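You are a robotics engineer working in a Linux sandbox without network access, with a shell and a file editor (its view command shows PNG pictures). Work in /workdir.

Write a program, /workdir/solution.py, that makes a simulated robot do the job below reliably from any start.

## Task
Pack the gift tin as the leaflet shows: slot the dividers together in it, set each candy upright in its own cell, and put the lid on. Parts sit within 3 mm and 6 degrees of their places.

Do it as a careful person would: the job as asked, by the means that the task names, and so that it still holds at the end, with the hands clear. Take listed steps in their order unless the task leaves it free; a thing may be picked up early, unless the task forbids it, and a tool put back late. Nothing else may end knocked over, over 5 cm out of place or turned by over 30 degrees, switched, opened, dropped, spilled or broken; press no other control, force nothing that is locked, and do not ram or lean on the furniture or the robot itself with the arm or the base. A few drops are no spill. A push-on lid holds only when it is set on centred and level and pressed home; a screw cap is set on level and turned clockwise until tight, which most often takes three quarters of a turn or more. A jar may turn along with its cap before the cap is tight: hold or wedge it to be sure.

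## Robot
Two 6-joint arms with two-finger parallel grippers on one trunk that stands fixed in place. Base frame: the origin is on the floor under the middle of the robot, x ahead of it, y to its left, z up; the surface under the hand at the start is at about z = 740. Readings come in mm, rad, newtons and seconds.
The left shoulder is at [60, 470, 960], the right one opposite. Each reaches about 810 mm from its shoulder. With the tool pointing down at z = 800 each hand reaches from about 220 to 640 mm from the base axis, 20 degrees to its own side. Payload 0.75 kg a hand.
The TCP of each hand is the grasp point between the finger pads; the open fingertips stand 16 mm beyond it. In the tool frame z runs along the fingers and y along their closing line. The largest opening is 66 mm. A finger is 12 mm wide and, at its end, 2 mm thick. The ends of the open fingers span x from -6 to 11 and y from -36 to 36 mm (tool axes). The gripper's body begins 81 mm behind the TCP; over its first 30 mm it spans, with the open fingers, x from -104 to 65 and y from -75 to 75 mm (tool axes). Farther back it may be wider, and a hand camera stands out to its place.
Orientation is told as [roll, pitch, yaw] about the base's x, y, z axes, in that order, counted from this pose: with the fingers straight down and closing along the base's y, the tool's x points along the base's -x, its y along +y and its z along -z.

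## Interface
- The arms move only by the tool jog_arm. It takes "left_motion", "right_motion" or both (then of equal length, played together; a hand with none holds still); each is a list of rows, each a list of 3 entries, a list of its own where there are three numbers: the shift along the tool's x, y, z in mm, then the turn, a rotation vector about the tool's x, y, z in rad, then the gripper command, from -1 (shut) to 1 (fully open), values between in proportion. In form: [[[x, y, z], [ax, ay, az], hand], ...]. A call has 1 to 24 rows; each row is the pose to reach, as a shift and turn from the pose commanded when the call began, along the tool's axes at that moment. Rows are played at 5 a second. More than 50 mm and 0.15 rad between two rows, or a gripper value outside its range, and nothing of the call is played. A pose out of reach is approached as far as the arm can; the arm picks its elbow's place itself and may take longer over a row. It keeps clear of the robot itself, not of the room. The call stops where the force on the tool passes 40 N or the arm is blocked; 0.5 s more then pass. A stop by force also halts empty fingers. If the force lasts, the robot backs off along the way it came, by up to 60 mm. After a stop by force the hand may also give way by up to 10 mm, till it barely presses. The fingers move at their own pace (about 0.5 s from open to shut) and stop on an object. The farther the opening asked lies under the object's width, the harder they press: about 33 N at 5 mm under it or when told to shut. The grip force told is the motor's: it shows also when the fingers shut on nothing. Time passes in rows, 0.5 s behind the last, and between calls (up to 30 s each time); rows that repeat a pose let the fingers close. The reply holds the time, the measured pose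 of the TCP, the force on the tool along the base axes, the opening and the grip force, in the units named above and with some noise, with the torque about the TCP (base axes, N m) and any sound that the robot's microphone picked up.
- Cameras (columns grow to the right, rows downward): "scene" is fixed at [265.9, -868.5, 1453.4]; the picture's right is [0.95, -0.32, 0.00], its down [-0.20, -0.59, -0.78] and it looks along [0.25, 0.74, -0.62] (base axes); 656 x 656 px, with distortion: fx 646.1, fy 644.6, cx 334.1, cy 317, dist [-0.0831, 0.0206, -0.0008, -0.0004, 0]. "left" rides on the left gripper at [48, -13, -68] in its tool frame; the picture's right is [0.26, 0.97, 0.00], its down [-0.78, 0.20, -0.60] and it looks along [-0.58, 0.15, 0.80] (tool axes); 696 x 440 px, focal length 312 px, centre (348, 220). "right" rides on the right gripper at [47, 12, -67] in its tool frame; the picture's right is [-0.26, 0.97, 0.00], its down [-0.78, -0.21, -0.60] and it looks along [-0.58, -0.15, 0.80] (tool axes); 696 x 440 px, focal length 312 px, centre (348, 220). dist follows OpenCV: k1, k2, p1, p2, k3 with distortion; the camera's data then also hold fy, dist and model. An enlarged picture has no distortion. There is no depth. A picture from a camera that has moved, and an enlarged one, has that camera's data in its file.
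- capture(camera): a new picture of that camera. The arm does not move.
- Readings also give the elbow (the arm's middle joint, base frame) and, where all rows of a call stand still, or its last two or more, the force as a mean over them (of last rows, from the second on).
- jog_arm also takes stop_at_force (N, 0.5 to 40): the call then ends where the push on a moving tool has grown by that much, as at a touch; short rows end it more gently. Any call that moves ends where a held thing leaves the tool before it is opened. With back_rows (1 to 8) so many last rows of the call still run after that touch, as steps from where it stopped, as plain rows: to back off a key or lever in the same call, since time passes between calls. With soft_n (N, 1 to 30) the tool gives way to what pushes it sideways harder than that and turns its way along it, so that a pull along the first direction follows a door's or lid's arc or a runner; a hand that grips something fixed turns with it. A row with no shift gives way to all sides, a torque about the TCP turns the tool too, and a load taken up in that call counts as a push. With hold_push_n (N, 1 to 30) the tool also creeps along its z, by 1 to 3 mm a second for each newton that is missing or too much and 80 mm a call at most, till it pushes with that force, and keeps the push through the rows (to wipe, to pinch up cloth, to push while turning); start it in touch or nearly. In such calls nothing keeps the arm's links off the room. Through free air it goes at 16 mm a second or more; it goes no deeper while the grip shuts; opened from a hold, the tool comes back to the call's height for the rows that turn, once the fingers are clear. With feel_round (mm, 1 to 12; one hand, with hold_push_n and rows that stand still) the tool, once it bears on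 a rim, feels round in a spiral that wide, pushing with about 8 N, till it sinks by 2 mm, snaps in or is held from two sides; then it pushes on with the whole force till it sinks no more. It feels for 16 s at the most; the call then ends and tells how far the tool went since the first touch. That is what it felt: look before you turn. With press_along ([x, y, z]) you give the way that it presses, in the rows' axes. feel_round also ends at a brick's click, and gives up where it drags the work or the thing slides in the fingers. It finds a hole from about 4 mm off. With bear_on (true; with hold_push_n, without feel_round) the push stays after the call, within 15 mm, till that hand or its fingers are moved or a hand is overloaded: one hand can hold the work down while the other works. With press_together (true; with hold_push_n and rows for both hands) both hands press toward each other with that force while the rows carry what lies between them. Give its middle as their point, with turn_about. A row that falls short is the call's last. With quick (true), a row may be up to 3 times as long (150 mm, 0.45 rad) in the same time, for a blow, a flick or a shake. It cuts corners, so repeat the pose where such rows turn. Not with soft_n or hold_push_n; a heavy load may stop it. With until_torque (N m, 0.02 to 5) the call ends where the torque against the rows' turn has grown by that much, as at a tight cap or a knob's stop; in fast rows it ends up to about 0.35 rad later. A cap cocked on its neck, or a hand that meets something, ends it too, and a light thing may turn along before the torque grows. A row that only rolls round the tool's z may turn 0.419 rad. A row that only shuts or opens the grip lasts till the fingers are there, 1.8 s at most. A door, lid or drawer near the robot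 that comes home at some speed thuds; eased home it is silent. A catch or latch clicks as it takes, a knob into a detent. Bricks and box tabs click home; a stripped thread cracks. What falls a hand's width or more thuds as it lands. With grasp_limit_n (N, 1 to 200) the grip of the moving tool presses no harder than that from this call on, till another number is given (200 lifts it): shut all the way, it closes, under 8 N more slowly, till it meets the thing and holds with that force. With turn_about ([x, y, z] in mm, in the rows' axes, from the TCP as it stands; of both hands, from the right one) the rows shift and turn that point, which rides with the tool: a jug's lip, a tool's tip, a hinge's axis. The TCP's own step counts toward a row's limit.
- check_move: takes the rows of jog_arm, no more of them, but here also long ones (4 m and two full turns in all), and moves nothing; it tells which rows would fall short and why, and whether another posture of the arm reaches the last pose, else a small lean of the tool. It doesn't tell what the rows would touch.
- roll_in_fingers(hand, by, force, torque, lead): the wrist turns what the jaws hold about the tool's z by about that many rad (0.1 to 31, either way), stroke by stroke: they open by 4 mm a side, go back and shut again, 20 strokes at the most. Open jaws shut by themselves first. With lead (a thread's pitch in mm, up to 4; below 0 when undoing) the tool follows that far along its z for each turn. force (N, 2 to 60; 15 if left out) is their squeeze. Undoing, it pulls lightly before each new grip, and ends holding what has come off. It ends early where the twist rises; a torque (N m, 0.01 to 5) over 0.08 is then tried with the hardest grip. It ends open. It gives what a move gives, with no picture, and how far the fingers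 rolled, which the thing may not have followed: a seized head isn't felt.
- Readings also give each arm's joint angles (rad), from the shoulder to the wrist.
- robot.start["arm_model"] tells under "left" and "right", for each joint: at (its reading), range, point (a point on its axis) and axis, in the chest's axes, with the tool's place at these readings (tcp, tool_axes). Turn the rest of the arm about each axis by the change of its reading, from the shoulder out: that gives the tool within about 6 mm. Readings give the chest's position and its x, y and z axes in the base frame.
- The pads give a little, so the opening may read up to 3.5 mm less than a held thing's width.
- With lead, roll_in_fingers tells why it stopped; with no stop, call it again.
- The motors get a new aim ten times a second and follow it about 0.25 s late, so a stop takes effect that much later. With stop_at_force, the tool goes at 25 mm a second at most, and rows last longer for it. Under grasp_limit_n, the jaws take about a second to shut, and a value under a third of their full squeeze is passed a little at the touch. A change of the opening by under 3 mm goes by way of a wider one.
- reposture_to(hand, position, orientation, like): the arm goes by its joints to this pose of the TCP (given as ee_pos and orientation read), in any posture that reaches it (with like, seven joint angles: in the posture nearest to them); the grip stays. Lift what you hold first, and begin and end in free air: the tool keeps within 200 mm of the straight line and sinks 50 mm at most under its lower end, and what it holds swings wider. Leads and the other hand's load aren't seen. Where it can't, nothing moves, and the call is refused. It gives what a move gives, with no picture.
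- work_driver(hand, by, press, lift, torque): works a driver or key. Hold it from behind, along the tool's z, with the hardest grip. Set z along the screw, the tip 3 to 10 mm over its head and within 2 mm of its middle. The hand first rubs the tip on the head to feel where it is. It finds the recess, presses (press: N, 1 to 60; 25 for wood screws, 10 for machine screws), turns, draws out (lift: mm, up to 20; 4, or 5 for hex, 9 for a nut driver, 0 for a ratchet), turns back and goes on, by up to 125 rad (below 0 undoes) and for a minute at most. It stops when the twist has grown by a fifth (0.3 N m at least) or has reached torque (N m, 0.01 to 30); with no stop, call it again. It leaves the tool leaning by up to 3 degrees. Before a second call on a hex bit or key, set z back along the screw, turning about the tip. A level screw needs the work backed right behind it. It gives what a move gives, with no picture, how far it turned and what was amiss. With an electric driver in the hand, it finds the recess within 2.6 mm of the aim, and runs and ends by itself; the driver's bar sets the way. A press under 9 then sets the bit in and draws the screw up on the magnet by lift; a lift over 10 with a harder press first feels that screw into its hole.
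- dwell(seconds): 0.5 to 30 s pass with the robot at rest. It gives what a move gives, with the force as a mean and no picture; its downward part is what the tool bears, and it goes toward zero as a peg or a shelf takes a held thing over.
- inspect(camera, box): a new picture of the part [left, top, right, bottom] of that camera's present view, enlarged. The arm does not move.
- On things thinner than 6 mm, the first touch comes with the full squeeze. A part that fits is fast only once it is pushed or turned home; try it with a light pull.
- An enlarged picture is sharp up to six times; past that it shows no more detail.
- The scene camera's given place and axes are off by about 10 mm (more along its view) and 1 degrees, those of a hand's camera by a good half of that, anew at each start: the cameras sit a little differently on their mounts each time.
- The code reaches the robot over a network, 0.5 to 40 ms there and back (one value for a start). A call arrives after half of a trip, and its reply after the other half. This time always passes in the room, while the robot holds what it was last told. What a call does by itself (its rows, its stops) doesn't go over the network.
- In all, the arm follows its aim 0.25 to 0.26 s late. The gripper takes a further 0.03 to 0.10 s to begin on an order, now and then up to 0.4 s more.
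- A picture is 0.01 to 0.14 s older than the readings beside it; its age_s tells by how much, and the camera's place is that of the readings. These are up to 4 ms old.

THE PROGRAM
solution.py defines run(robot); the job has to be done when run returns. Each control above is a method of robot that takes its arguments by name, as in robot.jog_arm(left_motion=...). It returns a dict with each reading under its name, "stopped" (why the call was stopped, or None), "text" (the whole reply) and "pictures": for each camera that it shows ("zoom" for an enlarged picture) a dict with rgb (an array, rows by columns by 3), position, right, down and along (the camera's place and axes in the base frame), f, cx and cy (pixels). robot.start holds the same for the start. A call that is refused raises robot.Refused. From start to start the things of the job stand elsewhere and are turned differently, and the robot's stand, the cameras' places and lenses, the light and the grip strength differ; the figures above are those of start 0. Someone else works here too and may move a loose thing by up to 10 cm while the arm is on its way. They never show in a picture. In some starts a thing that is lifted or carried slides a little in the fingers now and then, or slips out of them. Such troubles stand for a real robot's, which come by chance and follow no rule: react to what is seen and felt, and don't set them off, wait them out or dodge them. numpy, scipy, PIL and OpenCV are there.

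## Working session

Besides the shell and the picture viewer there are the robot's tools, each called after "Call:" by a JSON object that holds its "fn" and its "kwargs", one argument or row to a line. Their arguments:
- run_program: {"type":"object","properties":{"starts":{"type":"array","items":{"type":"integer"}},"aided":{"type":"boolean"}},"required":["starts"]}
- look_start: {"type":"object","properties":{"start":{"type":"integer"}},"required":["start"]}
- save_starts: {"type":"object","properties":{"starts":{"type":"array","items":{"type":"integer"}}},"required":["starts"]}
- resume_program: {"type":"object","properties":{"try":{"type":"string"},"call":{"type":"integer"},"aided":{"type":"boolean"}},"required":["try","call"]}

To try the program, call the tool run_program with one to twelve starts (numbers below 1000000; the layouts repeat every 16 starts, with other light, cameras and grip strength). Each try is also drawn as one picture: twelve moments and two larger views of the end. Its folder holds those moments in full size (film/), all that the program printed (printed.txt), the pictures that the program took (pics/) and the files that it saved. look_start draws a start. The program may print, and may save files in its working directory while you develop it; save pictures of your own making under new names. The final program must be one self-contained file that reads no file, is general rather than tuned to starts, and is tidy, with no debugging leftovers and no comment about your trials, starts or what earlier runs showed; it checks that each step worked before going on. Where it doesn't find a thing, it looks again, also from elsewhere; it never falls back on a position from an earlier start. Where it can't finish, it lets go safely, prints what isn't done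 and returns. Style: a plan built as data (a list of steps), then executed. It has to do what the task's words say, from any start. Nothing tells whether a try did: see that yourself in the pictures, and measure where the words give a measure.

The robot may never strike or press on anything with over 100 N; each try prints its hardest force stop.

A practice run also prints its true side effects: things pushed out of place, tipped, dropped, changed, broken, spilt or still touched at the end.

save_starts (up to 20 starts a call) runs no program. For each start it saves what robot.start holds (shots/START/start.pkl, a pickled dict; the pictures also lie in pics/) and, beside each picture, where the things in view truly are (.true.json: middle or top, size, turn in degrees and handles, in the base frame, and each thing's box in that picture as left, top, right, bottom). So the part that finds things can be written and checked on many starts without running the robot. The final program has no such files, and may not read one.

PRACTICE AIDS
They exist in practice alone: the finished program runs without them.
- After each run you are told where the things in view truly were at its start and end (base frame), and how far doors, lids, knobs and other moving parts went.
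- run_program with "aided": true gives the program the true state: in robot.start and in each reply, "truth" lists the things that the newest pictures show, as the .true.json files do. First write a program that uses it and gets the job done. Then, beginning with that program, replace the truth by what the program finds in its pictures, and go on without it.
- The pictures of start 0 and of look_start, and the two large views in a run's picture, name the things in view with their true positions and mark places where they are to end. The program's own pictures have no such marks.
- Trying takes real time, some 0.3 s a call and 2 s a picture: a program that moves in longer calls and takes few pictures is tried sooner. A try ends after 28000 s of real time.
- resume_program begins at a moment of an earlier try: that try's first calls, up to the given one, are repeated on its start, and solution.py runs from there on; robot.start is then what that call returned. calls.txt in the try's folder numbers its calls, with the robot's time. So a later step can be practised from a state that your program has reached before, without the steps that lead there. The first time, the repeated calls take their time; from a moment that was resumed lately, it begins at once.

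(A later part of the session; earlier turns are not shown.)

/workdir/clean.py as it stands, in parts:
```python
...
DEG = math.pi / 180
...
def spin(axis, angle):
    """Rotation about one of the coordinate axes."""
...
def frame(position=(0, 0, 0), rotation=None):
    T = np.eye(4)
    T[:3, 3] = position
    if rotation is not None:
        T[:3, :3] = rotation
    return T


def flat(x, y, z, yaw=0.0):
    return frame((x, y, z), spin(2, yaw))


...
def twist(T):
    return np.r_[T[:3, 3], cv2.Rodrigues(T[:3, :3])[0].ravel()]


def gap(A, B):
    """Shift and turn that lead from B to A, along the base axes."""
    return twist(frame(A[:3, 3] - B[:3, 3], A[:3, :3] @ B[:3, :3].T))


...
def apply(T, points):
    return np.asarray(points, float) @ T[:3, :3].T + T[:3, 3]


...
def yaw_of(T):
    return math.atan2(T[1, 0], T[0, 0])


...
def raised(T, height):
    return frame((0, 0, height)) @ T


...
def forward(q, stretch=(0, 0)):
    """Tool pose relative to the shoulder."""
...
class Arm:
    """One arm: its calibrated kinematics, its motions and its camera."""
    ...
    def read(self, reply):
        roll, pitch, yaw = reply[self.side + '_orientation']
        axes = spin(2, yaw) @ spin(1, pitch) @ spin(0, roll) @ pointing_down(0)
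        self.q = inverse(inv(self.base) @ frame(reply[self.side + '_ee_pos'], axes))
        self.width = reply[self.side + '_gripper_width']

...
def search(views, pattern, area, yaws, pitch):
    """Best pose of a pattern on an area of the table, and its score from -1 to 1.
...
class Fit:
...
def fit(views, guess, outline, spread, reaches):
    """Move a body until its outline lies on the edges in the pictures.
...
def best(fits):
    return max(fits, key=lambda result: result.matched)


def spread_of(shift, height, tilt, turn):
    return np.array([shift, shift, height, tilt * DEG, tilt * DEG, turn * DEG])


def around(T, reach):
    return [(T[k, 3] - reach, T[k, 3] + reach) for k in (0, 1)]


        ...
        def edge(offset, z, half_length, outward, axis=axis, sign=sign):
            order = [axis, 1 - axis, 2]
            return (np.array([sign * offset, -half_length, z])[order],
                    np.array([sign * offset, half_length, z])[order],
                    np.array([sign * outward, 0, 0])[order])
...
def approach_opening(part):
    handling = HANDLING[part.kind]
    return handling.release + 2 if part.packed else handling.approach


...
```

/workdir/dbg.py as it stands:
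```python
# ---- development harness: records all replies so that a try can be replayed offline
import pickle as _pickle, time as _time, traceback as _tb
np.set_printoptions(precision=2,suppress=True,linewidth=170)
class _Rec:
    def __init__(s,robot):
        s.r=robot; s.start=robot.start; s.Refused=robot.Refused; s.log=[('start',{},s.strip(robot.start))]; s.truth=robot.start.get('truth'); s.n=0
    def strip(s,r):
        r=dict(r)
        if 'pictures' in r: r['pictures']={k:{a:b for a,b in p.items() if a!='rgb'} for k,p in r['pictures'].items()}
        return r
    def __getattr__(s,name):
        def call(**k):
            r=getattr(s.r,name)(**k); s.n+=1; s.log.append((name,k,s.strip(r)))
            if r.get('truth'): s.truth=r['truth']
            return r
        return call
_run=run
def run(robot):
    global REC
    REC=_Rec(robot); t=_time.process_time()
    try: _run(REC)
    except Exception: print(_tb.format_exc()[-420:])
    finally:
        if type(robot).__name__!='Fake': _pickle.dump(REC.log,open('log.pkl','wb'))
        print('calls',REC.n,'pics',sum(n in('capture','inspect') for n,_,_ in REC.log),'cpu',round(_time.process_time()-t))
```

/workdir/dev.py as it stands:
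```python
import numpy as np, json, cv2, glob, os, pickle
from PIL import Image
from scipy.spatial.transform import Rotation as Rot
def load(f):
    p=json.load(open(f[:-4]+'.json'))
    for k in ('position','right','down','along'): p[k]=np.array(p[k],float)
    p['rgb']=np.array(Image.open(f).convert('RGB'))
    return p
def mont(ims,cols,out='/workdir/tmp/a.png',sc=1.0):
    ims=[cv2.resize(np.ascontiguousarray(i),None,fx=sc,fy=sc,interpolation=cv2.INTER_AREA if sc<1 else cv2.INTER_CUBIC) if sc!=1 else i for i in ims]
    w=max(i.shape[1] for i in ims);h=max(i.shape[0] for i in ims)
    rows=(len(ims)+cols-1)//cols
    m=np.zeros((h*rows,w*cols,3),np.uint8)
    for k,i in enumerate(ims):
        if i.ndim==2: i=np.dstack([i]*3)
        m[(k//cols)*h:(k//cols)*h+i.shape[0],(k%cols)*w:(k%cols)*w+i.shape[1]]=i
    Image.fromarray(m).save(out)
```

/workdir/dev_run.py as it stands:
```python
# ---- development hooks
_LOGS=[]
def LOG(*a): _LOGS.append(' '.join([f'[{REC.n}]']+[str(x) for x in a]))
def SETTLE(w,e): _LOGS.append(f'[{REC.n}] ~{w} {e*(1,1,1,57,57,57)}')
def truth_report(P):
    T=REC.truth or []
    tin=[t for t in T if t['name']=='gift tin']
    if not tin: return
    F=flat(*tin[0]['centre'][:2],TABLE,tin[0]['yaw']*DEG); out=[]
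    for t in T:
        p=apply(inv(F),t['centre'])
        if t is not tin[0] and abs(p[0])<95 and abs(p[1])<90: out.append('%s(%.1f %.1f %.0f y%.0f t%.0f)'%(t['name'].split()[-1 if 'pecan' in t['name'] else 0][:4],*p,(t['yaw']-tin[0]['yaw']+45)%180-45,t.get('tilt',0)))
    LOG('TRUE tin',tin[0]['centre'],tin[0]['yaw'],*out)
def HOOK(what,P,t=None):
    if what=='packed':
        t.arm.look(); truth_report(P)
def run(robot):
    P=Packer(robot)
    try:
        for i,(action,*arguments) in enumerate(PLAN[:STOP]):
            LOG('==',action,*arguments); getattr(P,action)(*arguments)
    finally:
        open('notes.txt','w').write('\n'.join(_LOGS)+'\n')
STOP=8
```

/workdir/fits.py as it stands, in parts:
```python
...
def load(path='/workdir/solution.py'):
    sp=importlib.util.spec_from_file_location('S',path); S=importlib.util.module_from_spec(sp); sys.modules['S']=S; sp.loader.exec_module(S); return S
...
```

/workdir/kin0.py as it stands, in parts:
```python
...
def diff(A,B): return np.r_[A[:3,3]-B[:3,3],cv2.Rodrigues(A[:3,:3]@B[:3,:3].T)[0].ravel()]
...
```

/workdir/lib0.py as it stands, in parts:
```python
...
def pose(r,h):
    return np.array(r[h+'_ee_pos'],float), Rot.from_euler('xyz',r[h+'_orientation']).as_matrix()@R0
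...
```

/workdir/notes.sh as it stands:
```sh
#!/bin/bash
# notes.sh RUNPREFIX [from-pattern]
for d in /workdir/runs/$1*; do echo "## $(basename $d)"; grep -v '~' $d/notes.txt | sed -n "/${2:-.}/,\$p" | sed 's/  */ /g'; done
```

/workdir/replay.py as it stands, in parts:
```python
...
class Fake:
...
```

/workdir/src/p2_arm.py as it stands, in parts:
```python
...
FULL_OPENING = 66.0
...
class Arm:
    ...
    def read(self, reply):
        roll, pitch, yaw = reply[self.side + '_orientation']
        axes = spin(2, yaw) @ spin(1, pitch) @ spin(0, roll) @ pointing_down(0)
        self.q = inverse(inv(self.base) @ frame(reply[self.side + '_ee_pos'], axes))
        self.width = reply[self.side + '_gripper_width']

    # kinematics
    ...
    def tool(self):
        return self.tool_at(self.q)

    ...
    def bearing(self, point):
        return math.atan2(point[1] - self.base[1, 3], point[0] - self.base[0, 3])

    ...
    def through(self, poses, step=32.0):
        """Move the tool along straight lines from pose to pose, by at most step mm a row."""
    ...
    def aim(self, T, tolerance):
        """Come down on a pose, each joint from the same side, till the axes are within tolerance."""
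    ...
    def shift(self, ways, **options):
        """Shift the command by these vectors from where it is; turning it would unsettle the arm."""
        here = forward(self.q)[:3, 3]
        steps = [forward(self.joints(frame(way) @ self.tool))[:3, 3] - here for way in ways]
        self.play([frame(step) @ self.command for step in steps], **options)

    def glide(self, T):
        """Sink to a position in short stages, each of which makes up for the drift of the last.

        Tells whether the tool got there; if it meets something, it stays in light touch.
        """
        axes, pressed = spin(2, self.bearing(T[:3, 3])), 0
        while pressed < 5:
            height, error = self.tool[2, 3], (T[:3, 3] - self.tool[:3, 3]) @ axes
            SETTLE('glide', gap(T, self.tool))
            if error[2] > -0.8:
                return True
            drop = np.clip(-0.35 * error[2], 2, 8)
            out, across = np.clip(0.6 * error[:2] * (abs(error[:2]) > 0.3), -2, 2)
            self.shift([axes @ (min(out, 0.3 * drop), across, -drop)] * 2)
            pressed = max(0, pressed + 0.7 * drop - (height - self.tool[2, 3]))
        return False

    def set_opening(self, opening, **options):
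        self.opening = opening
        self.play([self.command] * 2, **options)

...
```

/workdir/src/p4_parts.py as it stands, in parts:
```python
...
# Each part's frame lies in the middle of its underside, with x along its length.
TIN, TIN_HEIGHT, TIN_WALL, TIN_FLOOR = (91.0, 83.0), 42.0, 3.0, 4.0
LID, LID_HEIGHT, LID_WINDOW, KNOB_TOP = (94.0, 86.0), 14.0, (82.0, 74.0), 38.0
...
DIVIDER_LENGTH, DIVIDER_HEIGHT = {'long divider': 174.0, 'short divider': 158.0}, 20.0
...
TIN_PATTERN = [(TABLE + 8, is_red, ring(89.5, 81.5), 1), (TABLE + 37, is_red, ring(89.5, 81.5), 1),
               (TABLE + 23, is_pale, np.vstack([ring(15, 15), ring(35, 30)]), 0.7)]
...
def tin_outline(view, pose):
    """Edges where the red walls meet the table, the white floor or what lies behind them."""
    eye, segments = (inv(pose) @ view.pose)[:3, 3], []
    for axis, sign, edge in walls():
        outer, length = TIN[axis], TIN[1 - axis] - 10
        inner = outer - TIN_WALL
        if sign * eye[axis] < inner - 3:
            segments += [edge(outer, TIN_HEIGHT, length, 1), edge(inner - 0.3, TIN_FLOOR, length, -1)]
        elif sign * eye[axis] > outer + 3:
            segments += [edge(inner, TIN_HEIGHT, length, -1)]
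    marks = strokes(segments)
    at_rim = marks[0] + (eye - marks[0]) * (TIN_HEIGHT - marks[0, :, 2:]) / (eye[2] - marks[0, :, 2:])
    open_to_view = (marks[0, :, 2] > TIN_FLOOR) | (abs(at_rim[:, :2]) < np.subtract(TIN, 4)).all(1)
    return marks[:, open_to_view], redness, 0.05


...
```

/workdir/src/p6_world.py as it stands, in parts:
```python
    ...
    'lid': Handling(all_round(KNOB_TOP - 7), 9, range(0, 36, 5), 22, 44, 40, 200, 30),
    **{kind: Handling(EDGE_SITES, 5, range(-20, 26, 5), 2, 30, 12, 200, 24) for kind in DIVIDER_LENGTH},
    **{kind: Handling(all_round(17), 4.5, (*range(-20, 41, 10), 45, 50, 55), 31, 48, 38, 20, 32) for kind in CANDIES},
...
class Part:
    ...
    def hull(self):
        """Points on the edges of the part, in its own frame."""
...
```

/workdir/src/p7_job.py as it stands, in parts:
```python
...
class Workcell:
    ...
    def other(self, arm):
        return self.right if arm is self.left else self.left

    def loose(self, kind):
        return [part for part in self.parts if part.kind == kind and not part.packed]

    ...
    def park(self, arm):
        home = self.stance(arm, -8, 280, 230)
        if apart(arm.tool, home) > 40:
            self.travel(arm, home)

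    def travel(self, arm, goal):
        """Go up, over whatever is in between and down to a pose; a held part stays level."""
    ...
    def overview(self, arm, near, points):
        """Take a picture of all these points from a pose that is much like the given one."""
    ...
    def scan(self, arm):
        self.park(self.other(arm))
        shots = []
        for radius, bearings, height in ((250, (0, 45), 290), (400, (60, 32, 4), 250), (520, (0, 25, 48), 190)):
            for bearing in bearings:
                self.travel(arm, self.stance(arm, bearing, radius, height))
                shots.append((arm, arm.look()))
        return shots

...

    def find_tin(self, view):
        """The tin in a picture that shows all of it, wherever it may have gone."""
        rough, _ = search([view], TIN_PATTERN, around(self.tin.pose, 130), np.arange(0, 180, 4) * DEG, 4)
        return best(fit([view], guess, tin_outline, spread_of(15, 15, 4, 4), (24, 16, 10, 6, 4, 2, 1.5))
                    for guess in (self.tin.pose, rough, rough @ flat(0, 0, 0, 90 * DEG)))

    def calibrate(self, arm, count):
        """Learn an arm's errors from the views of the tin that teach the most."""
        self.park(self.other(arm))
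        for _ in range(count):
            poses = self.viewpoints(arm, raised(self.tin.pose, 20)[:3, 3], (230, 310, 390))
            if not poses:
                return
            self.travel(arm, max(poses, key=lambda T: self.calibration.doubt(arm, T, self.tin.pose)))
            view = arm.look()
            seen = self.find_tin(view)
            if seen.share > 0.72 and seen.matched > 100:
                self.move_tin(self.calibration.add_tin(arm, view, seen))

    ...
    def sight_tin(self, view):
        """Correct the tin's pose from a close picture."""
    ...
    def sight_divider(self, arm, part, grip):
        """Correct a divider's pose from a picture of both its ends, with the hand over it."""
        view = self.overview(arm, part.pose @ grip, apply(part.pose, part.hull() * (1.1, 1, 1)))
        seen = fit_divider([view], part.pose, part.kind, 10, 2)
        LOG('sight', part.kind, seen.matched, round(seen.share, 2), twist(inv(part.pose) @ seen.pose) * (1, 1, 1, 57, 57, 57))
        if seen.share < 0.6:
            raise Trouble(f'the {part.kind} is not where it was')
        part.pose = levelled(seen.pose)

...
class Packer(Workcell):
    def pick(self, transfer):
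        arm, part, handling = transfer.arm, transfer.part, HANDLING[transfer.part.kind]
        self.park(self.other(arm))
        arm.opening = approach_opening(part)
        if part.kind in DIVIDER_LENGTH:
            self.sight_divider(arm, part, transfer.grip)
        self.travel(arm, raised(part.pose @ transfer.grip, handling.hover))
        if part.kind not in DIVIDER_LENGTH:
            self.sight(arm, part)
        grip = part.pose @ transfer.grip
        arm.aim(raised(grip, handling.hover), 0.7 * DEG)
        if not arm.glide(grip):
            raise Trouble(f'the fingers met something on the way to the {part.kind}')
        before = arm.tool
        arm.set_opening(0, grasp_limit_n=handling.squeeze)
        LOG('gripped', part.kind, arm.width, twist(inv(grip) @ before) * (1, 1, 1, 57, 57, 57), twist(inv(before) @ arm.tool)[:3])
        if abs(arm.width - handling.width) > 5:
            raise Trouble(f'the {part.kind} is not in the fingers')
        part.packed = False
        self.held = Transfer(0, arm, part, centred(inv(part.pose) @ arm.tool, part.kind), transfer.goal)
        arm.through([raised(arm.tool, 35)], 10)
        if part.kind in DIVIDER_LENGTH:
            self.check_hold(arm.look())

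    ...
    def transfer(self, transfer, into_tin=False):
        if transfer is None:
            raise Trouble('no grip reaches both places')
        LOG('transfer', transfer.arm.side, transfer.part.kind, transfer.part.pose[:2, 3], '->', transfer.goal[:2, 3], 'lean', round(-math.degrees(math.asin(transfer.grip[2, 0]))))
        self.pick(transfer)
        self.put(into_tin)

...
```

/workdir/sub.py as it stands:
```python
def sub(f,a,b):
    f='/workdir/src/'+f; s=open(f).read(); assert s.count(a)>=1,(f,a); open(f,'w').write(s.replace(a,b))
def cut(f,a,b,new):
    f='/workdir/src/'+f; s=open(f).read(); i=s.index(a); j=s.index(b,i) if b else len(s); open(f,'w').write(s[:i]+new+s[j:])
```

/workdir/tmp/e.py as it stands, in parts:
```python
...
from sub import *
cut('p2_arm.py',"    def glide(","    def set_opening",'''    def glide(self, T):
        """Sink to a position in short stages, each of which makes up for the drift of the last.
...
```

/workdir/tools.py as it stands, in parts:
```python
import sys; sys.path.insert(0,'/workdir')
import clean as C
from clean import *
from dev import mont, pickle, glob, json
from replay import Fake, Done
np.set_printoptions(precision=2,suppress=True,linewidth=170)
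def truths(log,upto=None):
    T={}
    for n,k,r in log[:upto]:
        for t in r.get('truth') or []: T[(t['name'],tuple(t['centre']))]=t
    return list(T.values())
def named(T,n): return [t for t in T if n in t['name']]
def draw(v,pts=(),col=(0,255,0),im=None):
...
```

```bash
cd /workdir; cat > tmp/q.py <<'EOF'
import pickle,glob,re,numpy as np
np.set_printoptions(precision=1,suppress=True,linewidth=170)
for d in glob.glob('/workdir/runs/021*'):
    log=pickle.load(open(d+'/log.pkl','rb')); G=[]; 
    for l in open(d+'/notes.txt'):
        m=re.match(r'\[(\d+)\] ~(\w+) \[(.*)\]',l)
        if m:
            i=int(m[1]); 
            if m[2]=='aim': G.append([])
            else:
                side='left' if 'left_motion' in log[i][1] else 'right'; G[-1].append((log[i][2][side+'_wrist_force'][2],float(m[3].split()[2])))
    for g in G:
        if g: print('F',np.array(g)[:,0],'dz',np.diff(np.array(g)[:,1]))
EOF
python tmp/q.py
```

```text
F [2.5 2.1 1.3 1.7 2.2 1.9 1.  1.9 1.9] dz [8.1 8.9 7.2 5.2 2.8 3.1 1.5 3.8]
F [-1.1 -0.8  1.3  2.3  0.7  1.9  1.2  9.5 15.  16.9] dz [ 7.8  5.4  2.1  2.   1.4  0.5  0.1 -0.   0.1]
F [2.7 1.7 1.5 1.8 2.2 1.8 1.7] dz [8.4 7.2 3.6 3.3 2.2 2.1]
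F [ 1.5  1.4  2.   1.5  0.1  4.1 14.   6.4  9.5 16.3 14.5 16.6 19.5 17. ] dz [8.5 7.5 9.6 8.8 5.4 0.5 4.8 2.8 0.1 0.3 0.1 0.1 8.7]
F [1.8 1.4 1.9 2.2 2.2 1.9 2.4] dz [8.1 6.6 3.1 3.4 2.6 3.9]
F [2.9 1.3 1.7 2.  1.9 1.4 2.3] dz [7.8 9.2 8.5 2.2 2.4 2.1]
F [1.9 0.9 1.2 2.3 1.3 1.5 2.9 4.7 6.3] dz [8.8 6.1 2.2 1.5 1.9 0.  0.1 0.1]
F [1.4 2.3 1.7 1.7 2.  1.3 1.  1.5 1.1] dz [9.  6.7 3.8 2.3 1.5 2.5 0.8 2.3]
F [1.4 1.5 1.9 1.  1.7 2.  2.4] dz [8.8 5.  2.6 2.2 1.3 1.3]
F [1.4 1.7 2.2 2.3 1.6 1.7 1.4 0.5 1.3] dz [7.  8.1 9.2 4.7 1.8 2.7 2.1 1. ]
F [-0.2 -0.6 -0.4 -0.6  0.8  0.9  6.8 11.5 12.9 15. ] dz [7.  5.2 2.8 1.6 2.2 1.2 0.  0.  0. ]
F [1.5 1.9 2.6 1.6 2.2 3.1 2.7] dz [7.  4.8 3.6 2.3 2.5 2.9]
```

```bash
cd /workdir; cat > tmp/e1.py <<'EOF'
import sys; sys.path.insert(0,'/workdir')
from sub import *
sub('p2_arm.py','''        self.width = reply[self.side + '_gripper_width']
''','''        self.width, self.push = reply[self.side + '_gripper_width'], reply[self.side + '_wrist_force'][2]
''')
cut('p2_arm.py','    def glide(self, T):','    def set_opening','''    def glide(self, T, force=3.0):
        """Sink to a position in short stages, each of which makes up for the drift of the last.

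        Tells whether the tool got there; if it meets something, it bears on it with about this force.
        """
        axes, pushes, shortfall = spin(2, self.bearing(T[:3, 3])), [], 0
        while shortfall < 1.5 * force and not (len(pushes) > 2 and self.push > np.median(pushes[:5]) + force):
            height, error = self.tool[2, 3], (T[:3, 3] - self.tool[:3, 3]) @ axes
            SETTLE('glide', gap(T, self.tool), self.push)
            if error[2] > -0.8:
                return True
            drop = np.clip(-0.3 * error[2], 1.5, 8)
            out, across = np.clip(0.6 * error[:2] * (abs(error[:2]) > 0.25), -2, 2)
            self.shift([axes @ (min(out, 0.3 * drop), across, -drop)] * 2)
            shortfall = max(0, shortfall + 0.7 * drop - (height - self.tool[2, 3]))
            pushes.append(self.push)
        SETTLE('touch', gap(T, self.tool), self.push)
        return False

''')
sub('p4_parts.py','TIN, TIN_HEIGHT, TIN_WALL, TIN_FLOOR = (91.0, 83.0), 42.0, 3.0, 4.0','TIN, TIN_HEIGHT, TIN_WALL, TIN_FLOOR, GUIDE_HEIGHT = (91.0, 83.0), 42.0, 3.0, 3.0, 19.5')
sub('p4_parts.py','edge(inner - 0.3, TIN_FLOOR, length, -1)','edge(inner - 0.3, TIN_FLOOR + 1, length, -1)')
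sub('p4_parts.py','(marks[0, :, 2] > TIN_FLOOR)','(marks[0, :, 2] > TIN_HEIGHT / 2)')
sub('p6_world.py','2, 30, 12, 200, 24)','2, 16, 12, 200, 24)')
cut('p7_job.py','    def find_tin(self, view):','    def calibrate','''    def find_tin(self, view):
        """The tin in a picture that shows all of it, wherever it may have gone."""
        yaws = yaw_of(self.tin.pose) + np.arange(-44, 45, 4) * DEG
        guesses = [self.tin.pose, search([view], TIN_PATTERN, around(self.tin.pose, 130), yaws, 4)[0]]
        if not self.calibration.places:
            guesses.append(guesses[1] @ flat(0, 0, 0, 90 * DEG))
        return best(fit([view], guess, tin_outline, spread_of(15, 15, 4, 4), (24, 16, 10, 6, 4, 2, 1.5))
                    for guess in guesses)

''')
sub('p7_job.py','''        self.park(self.other(arm))
        for _ in range(count):''','''        self.park(self.other(arm))
        arm.opening = FULL_OPENING
        for _ in range(count):''')
sub('p7_job.py','''        view = self.overview(arm, part.pose @ grip,''','''        arm.opening = 40
        view = self.overview(arm, part.pose @ grip,''')
sub('p7_job.py','''        arm.opening = approach_opening(part)
        if part.kind in DIVIDER_LENGTH:
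            self.sight_divider(arm, part, transfer.grip)
''','''        if part.kind in DIVIDER_LENGTH:
            self.sight_divider(arm, part, transfer.grip)
        arm.opening = approach_opening(part)
''')
EOF
python tmp/e1.py
sed -i "s/^def SETTLE.*/def SETTLE(w,e,f=''): _LOGS.append(f'[{REC.n}] ~{w} {e*(1,1,1,57,57,57)} {f}')/" dev_run.py
cat > tmp/peck.py <<'EOF'
def put(self, into_tin, _put=Packer.put):
    held=self.held; arm,part=held.arm,held.part
    if part.kind not in DIVIDER_LENGTH: return _put(self,into_tin)
    place=inv(self.tin.pose)@held.goal; half=DIVIDER_LENGTH[part.kind]/2
    def ends():
        e=twist(inv(held.goal)@arm.tool@inv(held.grip)); return np.array([e[1]+half*e[5],e[1]-half*e[5],e[0],e[2]+TIN_FLOOR])
    top=GUIDE_HEIGHT if part.kind[0]=='l' else 23
    offs=[.5,-.5,1,-1,1.5,-1.5] if self.loose(part.kind)[1:] else []
    for k,off in enumerate(offs+[0]*4):
        self.sight_tin(self.overview(arm,held.goal@held.grip,apply(self.tin.pose,self.tin.hull()*(.9,.9,1)))); held.goal=self.tin.pose@place
        final=held.goal@frame((0,off,0))@held.grip
        self.travel(arm,raised(final,54)); arm.aim(raised(final,54),.25*DEG)
        ok=arm.glide(raised(final,top+3-TIN_FLOOR)); a=ends()
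        ok2=ok and arm.glide(raised(final,top-5-TIN_FLOOR)); b=ends()
        LOG('PECK',off,ok,a,ok2,b,arm.push)
        if ok2 and off==0:
            arm.glide(raised(final,-3)); LOG('floor',ends(),arm.push)
            if ends()[3]<7: break
        arm.through([raised(arm.tool,50)],10)
    arm.set_opening(12); self.held,part.pose,part.packed=None,held.goal,True
    arm.through([raised(arm.tool,50)],10)
Packer.put=put
STOP=6
EOF
python build.py dev_run.py tmp/peck.py dbg.py; python -c "import solution"
```

```text
(no output)
```

Call:
{"fn": "run_program", "kwargs": {
  "starts": [2,7],
  "aided": true
}}

```text
start 2: the program ran to its end; ended at 476 s after 300 calls; force stops 0; side effects: gt long0 is still touched; picture: runs/022_start2/film.png
truly, at the start (base frame, mm): gift tin middle [392.0, -86.0, 761.0], turned 18.0 degrees; short divider middle [373.0, 211.0, 756.0], turned 5.0 degrees; long divider middle [377.0, 171.0, 756.0], turned 5.0 degrees; short divider middle [381.0, 131.0, 756.0], turned 5.0 degrees; long divider middle [384.0, 91.0, 756.0], turned 5.0 degrees; pecan praline middle [454.0, -222.0, 755.0], turned 0.0 degrees; divinity candy middle [615.0, -273.0, 755.0], turned -50.0 degrees; pecan chocolate middle [608.0, -72.0, 755.0], turned 155.0 degrees; pecan praline middle [395.0, -377.0, 759.0], turned 92.0 degrees; foil truffle middle [681.0, -291.0, 755.0], turned 152.0 degrees; pecan praline middle [596.0, -434.0, 755.0], turned -165.0 degrees; pecan chocolate middle [602.0, -185.0, 755.0], turned 75.0 degrees; divinity candy middle [666.0, -153.0, 755.0], turned -120.0 degrees; pecan praline middle [420.0, -458.0, 759.0], turned 146.0 degrees; window lid middle [610.0, 182.0, 759.0], turned -89.0 degrees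; candy tray middle [385.0, -367.0, 744.0], turned -85.0 degrees
truly, at the end (base frame, mm): gift tin middle [360.0, -31.0, 761.0], turned 9.0 degrees; short divider middle [373.0, 214.0, 756.0], turned 5.0 degrees; long divider middle [377.0, 173.0, 790.0], turned 6.0 degrees; short divider middle [380.0, 134.0, 756.0], turned 5.0 degrees; long divider middle [355.0, -5.0, 753.0], turned -172.0 degrees; pecan praline middle [454.0, -222.0, 755.0], turned 0.0 degrees; divinity candy middle [615.0, -273.0, 755.0], turned -50.0 degrees; pecan praline middle [395.0, -377.0, 759.0], turned 92.0 degrees; foil truffle middle [681.0, -291.0, 755.0], turned 152.0 degrees; pecan praline middle [596.0, -434.0, 755.0], turned -165.0 degrees; pecan chocolate middle [602.0, -185.0, 755.0], turned 75.0 degrees; divinity candy middle [666.0, -153.0, 755.0], turned -120.0 degrees; pecan praline middle [420.0, -458.0, 759.0], turned 146.0 degrees; window lid middle [610.0, 182.0, 759.0], turned -89.0 degrees; divider block middle [378.0, 154.0, 747.0], turned -85.0 degrees; candy tray middle [385.0, -367.0, 744.0], turned -85.0 degrees
in put
    self.sight_tin(self.overview(arm,held.goal@held.grip,apply(self.tin.pose,self.tin.hull()*(.9,.9,1)))); held.goal=self.tin.pose@place
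                   ~~~~~~~~~~~~~^^^^^^^^^^^^^^^^^^^^^^^^^^^^^^^^^^^^^^^^^^^^^^^^^^^^^^^^^^^^^^^^^^^^^^^^
  File "solution.py", line 1148, in overview
    raise Trouble(f'the {arm.side} camera cannot get a good view')
<run_path>.Trouble: the left camera cannot get a good view

calls 300 pics 55 cpu 19

start 7: the program ran to its end; ended at 932 s after 692 calls; force stops 0; side effects: none; picture: runs/022_start7/film.png
truly, at the start (base frame, mm): gift tin middle [561.0, 142.0, 761.0], turned -180.0 degrees; short divider middle [424.0, 405.0, 756.0], turned -20.0 degrees; long divider middle [410.0, 367.0, 756.0], turned -20.0 degrees; short divider middle [397.0, 329.0, 756.0], turned -20.0 degrees; long divider middle [383.0, 292.0, 756.0], turned -20.0 degrees; pecan praline middle [434.0, -324.0, 755.0], turned -172.0 degrees; divinity candy middle [654.0, -320.0, 755.0], turned 134.0 degrees; pecan chocolate middle [386.0, 111.0, 755.0], turned -65.0 degrees; pecan praline middle [535.0, -158.0, 759.0], turned -110.0 degrees; foil truffle middle [316.0, 69.0, 755.0], turned -164.0 degrees; pecan praline middle [314.0, -74.0, 755.0], turned 98.0 degrees; pecan chocolate middle [598.0, 1.0, 755.0], turned 25.0 degrees; divinity candy middle [572.0, -89.0, 759.0], turned 3.0 degrees; pecan praline middle [685.0, -229.0, 755.0], turned -56.0 degrees; window lid middle [734.0, 407.0, 759.0], turned -4.0 degrees; candy tray middle [473.0, -169.0, 744.0], turned -90.0 degrees
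truly, at the end (base frame, mm): gift tin middle [345.0, 47.0, 761.0], turned 178.0 degrees; short divider middle [316.0, 48.0, 754.0], turned 88.0 degrees; long divider middle [344.0, 6.0, 744.0], turned -2.0 degrees; short divider middle [374.0, 46.0, 754.0], turned 87.0 degrees; long divider middle [346.0, 74.0, 753.0], turned -2.0 degrees; pecan praline middle [434.0, -324.0, 755.0], turned -172.0 degrees; divinity candy middle [654.0, -320.0, 755.0], turned 134.0 degrees; pecan chocolate middle [436.0, -143.0, 759.0], turned -1.0 degrees; pecan praline middle [535.0, -158.0, 759.0], turned -110.0 degrees; foil truffle middle [433.0, -223.0, 759.0], turned -106.0 degrees; pecan praline middle [314.0, -74.0, 755.0], turned 98.0 degrees; pecan chocolate middle [598.0, 1.0, 755.0], turned 25.0 degrees; divinity candy middle [572.0, -89.0, 759.0], turned 3.0 degrees; pecan praline middle [685.0, -229.0, 755.0], turned -56.0 degrees; window lid middle [734.0, 407.0, 759.0], turned -4.0 degrees; candy tray middle [473.0, -169.0, 744.0], turned -90.0 degrees
calls 692 pics 83 cpu 23
```

```bash
cd /workdir; ./notes.sh 022 '== pack' | grep -v '\] tin\|sight\|hold'
```

```text
## 022_start2
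[136] == pack long divider 0 0.5
[136] transfer left long divider [383.27 90.33] -> [356.22 -3.53] lean -5
[149] gripped long divider 0.8 [ 1.3 2.3 -0.15 -0.28 0.21 0. ] [-0.47 -0.35 0.07]
[167] PECK 0.5 True [-2.11 -2.19 1.14 21.42] True [-1.96 -2.08 0.94 14.92] 1.6
[183] PECK -0.5 True [-3.71 -3.52 1.43 21.96] True [-1.41 -1.58 0.31 14.25] 2.0
[204] PECK 1 True [-1.07 -0.58 1.22 23.24] True [ 3.83 3.72 -1.39 13.64] 5.8
[221] PECK -1 True [-1.72 -1.11 0.29 21.79] True [-2.77 -2.21 0.34 14.69] 2.1
[235] PECK 1.5 False [ 0.79 1.29 0.08 24. ] False [ 0.79 1.29 0.08 24. ] 5.0
[252] PECK -1.5 True [-2.75 -2.5 0.67 20.9 ] True [-4.45 -4.01 1.28 13.13] 2.1
[274] PECK 0 True [-1.4 -1.73 0.21 19.04] True [-1.15 -1.14 0.29 14.14] 0.4
[281] floor [ 2.44 2.86 -1.07 2.79] 9.0
[284] TRUE tin [360.0, -31.0, 761.0] 9.0 long(-0.9 26.5 13 y-1 t0)
[284] == pack long divider 0 -0.5
[284] transfer left long divider [374.91 169.89] -> [358.26 -53.96] lean -10
[298] gripped long divider 0.7 [ 1.32 1.11 0.74 -0.41 0.2 -0.36] [-0.22 -0.53 -0.14]
## 022_start7
[185] == pack long divider 0 0.5
[185] transfer left long divider [373.5 291.99] -> [347.58 76.74] lean 0
[200] gripped long divider 0.8 [ 1.64 0.2 -0.58 -0. -0.13 -0.06] [-0.09 0.04 0.1 ]
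[218] PECK 0.5 True [ 2.17 1.38 -0.97 22.49] True [ 3.09 2.1 -1.5 13.54] 1.9
[229] PECK -0.5 False [-0.72 -0.62 -0.32 28.73] False [-0.72 -0.62 -0.32 28.73] 5.6
[247] PECK 1 True [ 2.94 0.64 -1.49 21.46] True [ 4.03 1.58 -1.82 14.11] 1.6
[260] PECK -1 False [-0.73 -3. -0.55 28.25] False [-0.73 -3. -0.55 28.25] 11.3
[278] PECK 1.5 True [ 2.11 0.89 -1.2 22.53] True [ 4.35 2.73 -0.97 12.88] 2.0
[289] PECK -1.5 False [-0.66 -1.6 -1.22 27.61] False [-0.66 -1.6 -1.22 27.61] 5.9
[306] PECK 0 True [ 1.45 0.62 -1.34 22.51] True [ 2.15 1.17 -1.04 14.95] 0.3
[313] floor [-1.56 -2.17 2.22 2.08] 15.9
[316] TRUE tin [349.0, 57.0, 761.0] 178.0 long(-1.1 -26.1 13 y0 t0)
[316] == pack long divider 0 -0.5
[316] transfer left long divider [402.17 366.67] -> [341.79 31.32] lean 0
[329] gripped long divider 0.6 [ 0.87 -0.13 1.01 -0.27 0.06 -0.19] [-0.03 0.03 0.29]
[355] PECK 0 True [ 2.06 0.85 -0.86 20.98] False [ 1.87 0.23 -0.5 16.68] 9.1
[375] PECK 0 True [ 2.41 1.72 -1.9 22.84] False [-0.06 -0.85 0.27 15.13] 5.7
[396] PECK 0 True [ 0.66 -0.4 0.14 22.78] True [ 0.1 -1.55 0.95 14.76] 5.1
[399] floor [ 0.16 -1.66 1.42 9.14] 15.9
[416] PECK 0 True [ 0.86 0.15 0.26 22.54] True [ 2.5 1.59 -1.36 14.39] 1.2
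[419] floor [-0.06 -1.51 -0.37 10.86] 11.7
[423] TRUE tin [343.0, 58.0, 761.0] 178.0 long(0.6 41.0 4 y0 t90) long(-0.1 -26.0 13 y0 t0)
[423] == pack short divider 0.5 0
[423] transfer left short divider [387.83 329.33] -> [369.38 55.92] lean 0
[436] gripped short divider 0.8 [ 1.44 -0.36 1.19 -0.47 0.05 -0.07] [0. 0. 0.1]
[457] PECK 0.5 True [ 1.04 -0.28 -0.81 25.31] False [ 1.15 -0.3 -0.61 20.41] 9.8
[475] PECK -0.5 True [ 2.3 1.01 1.38 24.39] False [-0.46 -1.8 0.72 19.6 ] 7.9
[493] PECK 1 True [ 1.93 0.99 1.55 26.62] False [ 1.53 0.48 1.38 19.32] 7.1
[512] PECK -1 True [ 1.02 -0.08 1.3 25.26] False [ 0.3 -0.86 1.41 19.18] 5.7
[532] PECK 1.5 True [ 2.06 1.18 0.64 24.74] False [ 0.81 -0.23 -0.28 21.41] 9.2
[552] PECK -1.5 True [-0.07 -0.64 0.35 24.33] False [-1. -1.6 0.87 21.14] 9.2
[569] PECK 0 True [ 2.01 1.53 1.66 25.58] False [ 0.33 -0.83 0.78 20.65] 6.3
[587] PECK 0 True [ 1.47 0.8 1.89 24.89] False [-0.25 -0.98 0.36 20.53] 6.1
[606] PECK 0 True [-0.34 -0.92 0.19 26.48] False [-0.43 -1.29 -0.17 21.35] 12.2
[623] PECK 0 True [ 1.57 0.96 0.79 26.79] False [ 0.6 -0.26 1.08 20.31] 7.7
[627] TRUE tin [345.0, 49.0, 761.0] 177.0 long(-1.1 41.0 4 y0 t90) shor(-30.0 -0.6 14 y89 t2) long(-0.6 -27.1 13 y0 t0)
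[627] == pack short divider -0.5 0
[627] transfer left short divider [416.5 404.01] -> [310.58 50.28] lean 0
[641] gripped short divider 0.9 [ 1.36 -0.4 0.13 -0.09 0. -0.48] [-0.69 0.38 0.35]
[652] PECK 0 False [-0.58 -0.97 -2.03 38.04] False [-0.58 -0.97 -2.03 38.04] 6.8
[662] PECK 0 False [-0.12 -0.47 -0.76 36.72] False [-0.12 -0.47 -0.76 36.72] 5.7
[684] PECK 0 True [ 1.25 0.26 0.98 25.26] True [ 2.9 1.98 2.12 17.52] 1.8
[689] floor [ 0.52 -0.87 0.48 5.93] 8.4
[692] TRUE tin [345.0, 47.0, 761.0] 178.0 shor(29.0 0.0 14 y90 t1) long(-0.4 41.0 4 y0 t90) shor(-29.0 -0.0 14 y89 t1) long(-0.1 -27.0 13 y0 t0)
```

```bash
cd /workdir; cat > tmp/q.py <<'EOF'
import sys; sys.path.insert(0,'/workdir')
from tools import *
np.set_printoptions(precision=1,suppress=True,linewidth=170,sign=' ')
def trace(d,a,b,side='left'):
    log=pickle.load(open(f'/workdir/runs/{d}/log.pkl','rb'))
    class R: start=Fake('/workdir/runs/'+d).start
    A=Arm(R,side); A.read(log[a][2]); q0=A.q.copy(); T0=forward(q0); ax=spin(2,math.atan2(T0[1,3],T0[0,3])); cum=np.zeros(3); print(d,'q',q0,'r',norm(T0[:2,3]))
    for i in range(a+1,b+1):
        n,k,r=log[i]
        if n!='jog_arm': continue
        row=k[side+'_motion'][-1]; step=forward(A.q)[:3,:3]@row[0]@ax; cum+=step; A.read(r); e=gap(forward(A.q),T0)
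        print(i,'step',step,'pos',e[:3]@ax,'pos-cmd',e[:3]@ax-cum,'rot',e[3:]@ax*1e3,'dq',(A.q-q0)*1e3)
if __name__=='__main__':
    trace('022_start2',155,167); trace('022_start2',190,204); trace('022_start7',206,218)
EOF
python tmp/q.py | sed 's/  */ /g'
```

```text
022_start2 q [-1. 0.8 1. 0.1 1.2 2. ] r 561.1913755573938
156 step [ -5.5 -0.5 -22.9] pos [ 0.5 0. 0.5] pos-cmd [ 6. 0.5 23.4] rot [ 1.8 -0.9 -0. ] dq [-0.6 0.8 -3.1 1.9 1.6 -1. ]
157 step [-0.4 0.3 -8. ] pos [ 0.8 -0.1 -6.8] pos-cmd [ 6.7 0. 24.1] rot [ 1. -4.9 -0.4] dq [ -0.6 8.4 7.8 1.8 -21. -2.4]
158 step [-0.5 0.4 -8. ] pos [ -0.1 -0.1 -15.5] pos-cmd [ 6.4 -0.3 23.3] rot [ 0. -2.2 -0.2] dq [ -0.2 19.7 16.6 1.3 -38.3 -3.3]
159 step [-0. 0.4 -5.8] pos [ 0.1 -0.3 -21.6] pos-cmd [ 6.5 -0.9 23. ] rot [ 0.1 -4.5 -1.4] dq [ -0.5 27.4 23.2 1.9 -55. -3.9]
160 step [-0. 0.5 -3.9] pos [ -0.4 -0.1 -24.8] pos-cmd [ 6.1 -1.1 23.7] rot [ 0.1 -4.5 -1.4] dq [ -0.2 30.4 28.8 2.2 -63.5 -4.4]
161 step [ 0.3 0.4 -3. ] pos [ -1.3 0.1 -30. ] pos-cmd [ 5. -1.3 21.5] rot [ 0.9 1.8 -0.8] dq [ -0.2 40.1 28.2 3.1 -66.2 -5.4]
162 step [ 0.4 0.3 -1.5] pos [ -1.5 0.1 -32.8] pos-cmd [ 4.3 -1.6 20.2] rot [ 0.4 5.4 -0.6] dq [ 0. 46.4 25.6 2.4 -66.5 -5.2]
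163 step [ 0.4 0.2 -1.5] pos [ -2.4 0.4 -35.9] pos-cmd [ 2.9 -1.5 18.6] rot [ 1.2 9.4 -0.2] dq [ 0.3 50.7 28.1 3.3 -69.2 -5.8]
164 step [ 0.6 0. -2.1] pos [ -2.8 0.4 -37.8] pos-cmd [ 2. -1.5 18.8] rot [ 1.6 10.3 -0.1] dq [ 0.2 53.1 30.2 3.9 -72.7 -6.6]
165 step [ 0.4 0. -1.5] pos [ -2.5 0.6 -38.8] pos-cmd [ 1.8 -1.3 19.3] rot [ 0.7 12.9 0. ] dq [ 0.9 57.7 24.5 2.7 -69.1 -5.2]
166 step [ 0.4 0. -1.5] pos [ -2.2 0.6 -41.1] pos-cmd [ 1.7 -1.3 18.5] rot [ 0.7 12.9 0. ] dq [ 0.9 63. 22.4 2.8 -72.2 -5.5]
167 step [ 0.4 0. -1.5] pos [ -2.1 0.6 -42.4] pos-cmd [ 1.4 -1.4 18.8] rot [ 0.7 12.9 0. ] dq [ 0.8 65.5 22.1 2.9 -74.5 -5.8]
022_start2 q [-1. 0.9 1.1 0.1 1.2 2. ] r 560.4181385358614
191 step [-0.5 0. -6.3] pos [-1.5 -0.4 -6.5] pos-cmd [-1. -0.4 -0.2] rot [ 0. 0. 0.] dq [ -0.7 3.6 16. 0.7 -19.5 -2.4]
192 step [ 0.4 0. -4.3] pos [ -2. -0.8 -13.3] pos-cmd [-1.9 -0.8 -2.7] rot [-0.5 3.6 0.3] dq [ -1.3 15. 18. 0.5 -29.2 -3.8]
193 step [ 0.7 0.4 -2.3] pos [ -2.9 -0.5 -17.4] pos-cmd [-3.5 -0.8 -4.5] rot [-0.2 11.1 0.9] dq [ -0.8 23.9 14.9 0.6 -27.5 -3.9]
194 step [ 0.4 0.2 -1.5] pos [ -3.3 -0.4 -20. ] pos-cmd [-4.4 -1. -5.6] rot [ 0.7 12.9 0. ] dq [ -1.1 27.7 16.8 1.6 -31.3 -3.9]
195 step [ 0.4 0.2 -1.5] pos [ -2.6 -0.5 -20.2] pos-cmd [-4.1 -1.2 -4.3] rot [-0.2 11.1 -0.1] dq [ -0.8 29.2 14.5 0.7 -32.5 -3.3]
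196 step [ 0.8 0.2 -2.6] pos [ -2.9 -0.5 -23.5] pos-cmd [-5.2 -1.5 -5. ] rot [ 0.7 12.9 0. ] dq [ -1.3 34.9 15.1 1.8 -36.9 -4.6]
197 step [ 0.5 0.2 -1.6] pos [ -2.6 -0.8 -24.3] pos-cmd [-5.3 -1.9 -4.2] rot [ 0.7 12.9 1. ] dq [ -1.7 37.7 12.6 1.9 -37. -6.1]
198 step [ 0.4 0.4 -1.5] pos [ -1.1 -0.4 -24.6] pos-cmd [-4.2 -1.9 -3. ] rot [-1. 9.4 2.7] dq [ -0.4 41.3 6.5 0.1 -38.2 -5.8]
199 step [ 0.2 0.2 -1.5] pos [ -0.7 -0.2 -25. ] pos-cmd [-4.1 -1.9 -1.9] rot [ 0.8 8.5 4.7] dq [ -0.8 42.8 5.1 2.3 -38.9 -9.2]
200 step [-0. 0. -1.5] pos [ -0.5 -0. -25.6] pos-cmd [-3.8 -1.7 -1. ] rot [-1.5 8.5 6.6] dq [ 0.4 44.7 3.4 -0.1 -39.2 -9. ]
201 step [-0. -0. -1.5] pos [ 0. -0.1 -27.4] pos-cmd [-3.3 -1.8 -1.3] rot [-1.1 9.3 6.7] dq [ 0.1 50.5 -1.6 0.3 -39. -9.6]
202 step [-0.4 -0. -1.5] pos [ 0.7 0.2 -27.7] pos-cmd [-2.1 -1.4 -0.1] rot [-2.8 5.8 6.3] dq [ 1.4 50.9 -1.3 -1.4 -43.5 -7.5]
203 step [-0.9 -0.2 -1.5] pos [ 2.3 0.2 -27.9] pos-cmd [ 0.2 -1.2 1.2] rot [-2.7 -0.9 5.8] dq [ 1.4 52.1 -2.6 -0.9 -50.1 -7.7]
204 step [-1.8 -0.2 -1.5] pos [ 2.2 0.2 -29.7] pos-cmd [ 2. -1.1 0.9] rot [-2.2 -4.5 3.6] dq [ 1.1 52.1 4.1 0.1 -60.4 -6.9]
022_start7 q [-1. 0.6 1.5 0.1 1. -1. ] r 492.85950330697693
207 step [ 0.2 -0.5 -8. ] pos [ 0.5 -0.8 -9.3] pos-cmd [ 0.3 -0.2 -1.3] rot [-1.6 1.2 -0. ] dq [ -0.9 18. 1.9 -0.8 -18.7 -2. ]
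208 step [ 0. -0.1 -8. ] pos [ 0.6 -1.2 -16.5] pos-cmd [ 0.4 -0.5 -0.5] rot [-2.8 -0.4 -0.2] dq [ -1.3 29.8 7.6 -1. -37.7 -3.6]
209 step [ 0. -0.1 -6.2] pos [ 1.3 -1.7 -20.1] pos-cmd [ 1.1 -0.9 2.1] rot [-3. -4. 2.6] dq [ -2.3 36.5 9.1 -0.3 -49.1 -8.7]
210 step [-0.5 0.2 -5.1] pos [ 1.7 -2. -25. ] pos-cmd [ 1.9 -1.4 2.3] rot [-5. -4.9 2.4] dq [ -2. 45.6 10.8 -1.9 -61.1 -8.3]
211 step [-0.7 0.3 -3.6] pos [ 0.3 -2.1 -32.1] pos-cmd [ 1.2 -1.9 -1.1] rot [-4.4 0.9 0.8] dq [ -2.5 58. 14.8 -0.8 -71.8 -8.7]
212 step [ 0. 0.4 -1.5] pos [ -0.2 -2.2 -34. ] pos-cmd [ 0.7 -2.4 -1.5] rot [-4.4 0.9 0.8] dq [ -2.7 60. 18.6 -0.4 -77.5 -9.6]
213 step [ 0.5 0.4 -1.5] pos [ -0.4 -1.9 -35.2] pos-cmd [ 0.1 -2.6 -1.2] rot [-3.2 2.4 -1. ] dq [ -2.6 62.6 18.4 1. -78.3 -8.5]
214 step [ 0.4 0.3 -1.5] pos [ -0.9 -1.6 -37.2] pos-cmd [-0.9 -2.5 -1.7] rot [-3.5 5.2 1.2] dq [ -1.8 66.6 18.6 0.6 -79.6 -9.7]
215 step [ 0.7 -0.1 -2.4] pos [ -1.3 -1.6 -40.3] pos-cmd [-2. -2.5 -2.4] rot [-2.5 8.2 2.4] dq [ -2.3 73. 18.4 2. -82.7 -12.5]
216 step [ 0.4 -0. -1.5] pos [ -1.4 -1.6 -42.9] pos-cmd [-2.5 -2.4 -3.5] rot [-4.1 9.4 2.4] dq [ -1.6 78.4 18.2 0.2 -86.8 -11.1]
217 step [ 0.4 -0. -1.5] pos [ -1.5 -1.9 -43.5] pos-cmd [-3.1 -2.7 -2.6] rot [-2.9 11. 1.6] dq [ -2.6 80.2 17.1 1.6 -85.9 -12. ]
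218 step [ 0.4 0.2 -1.5] pos [ -1.5 -1.6 -46.2] pos-cmd [-3.5 -2.7 -3.7] rot [-3.3 13.8 1.7] dq [ -1.9 86.8 14.9 1.1 -87.6 -11.3]
```

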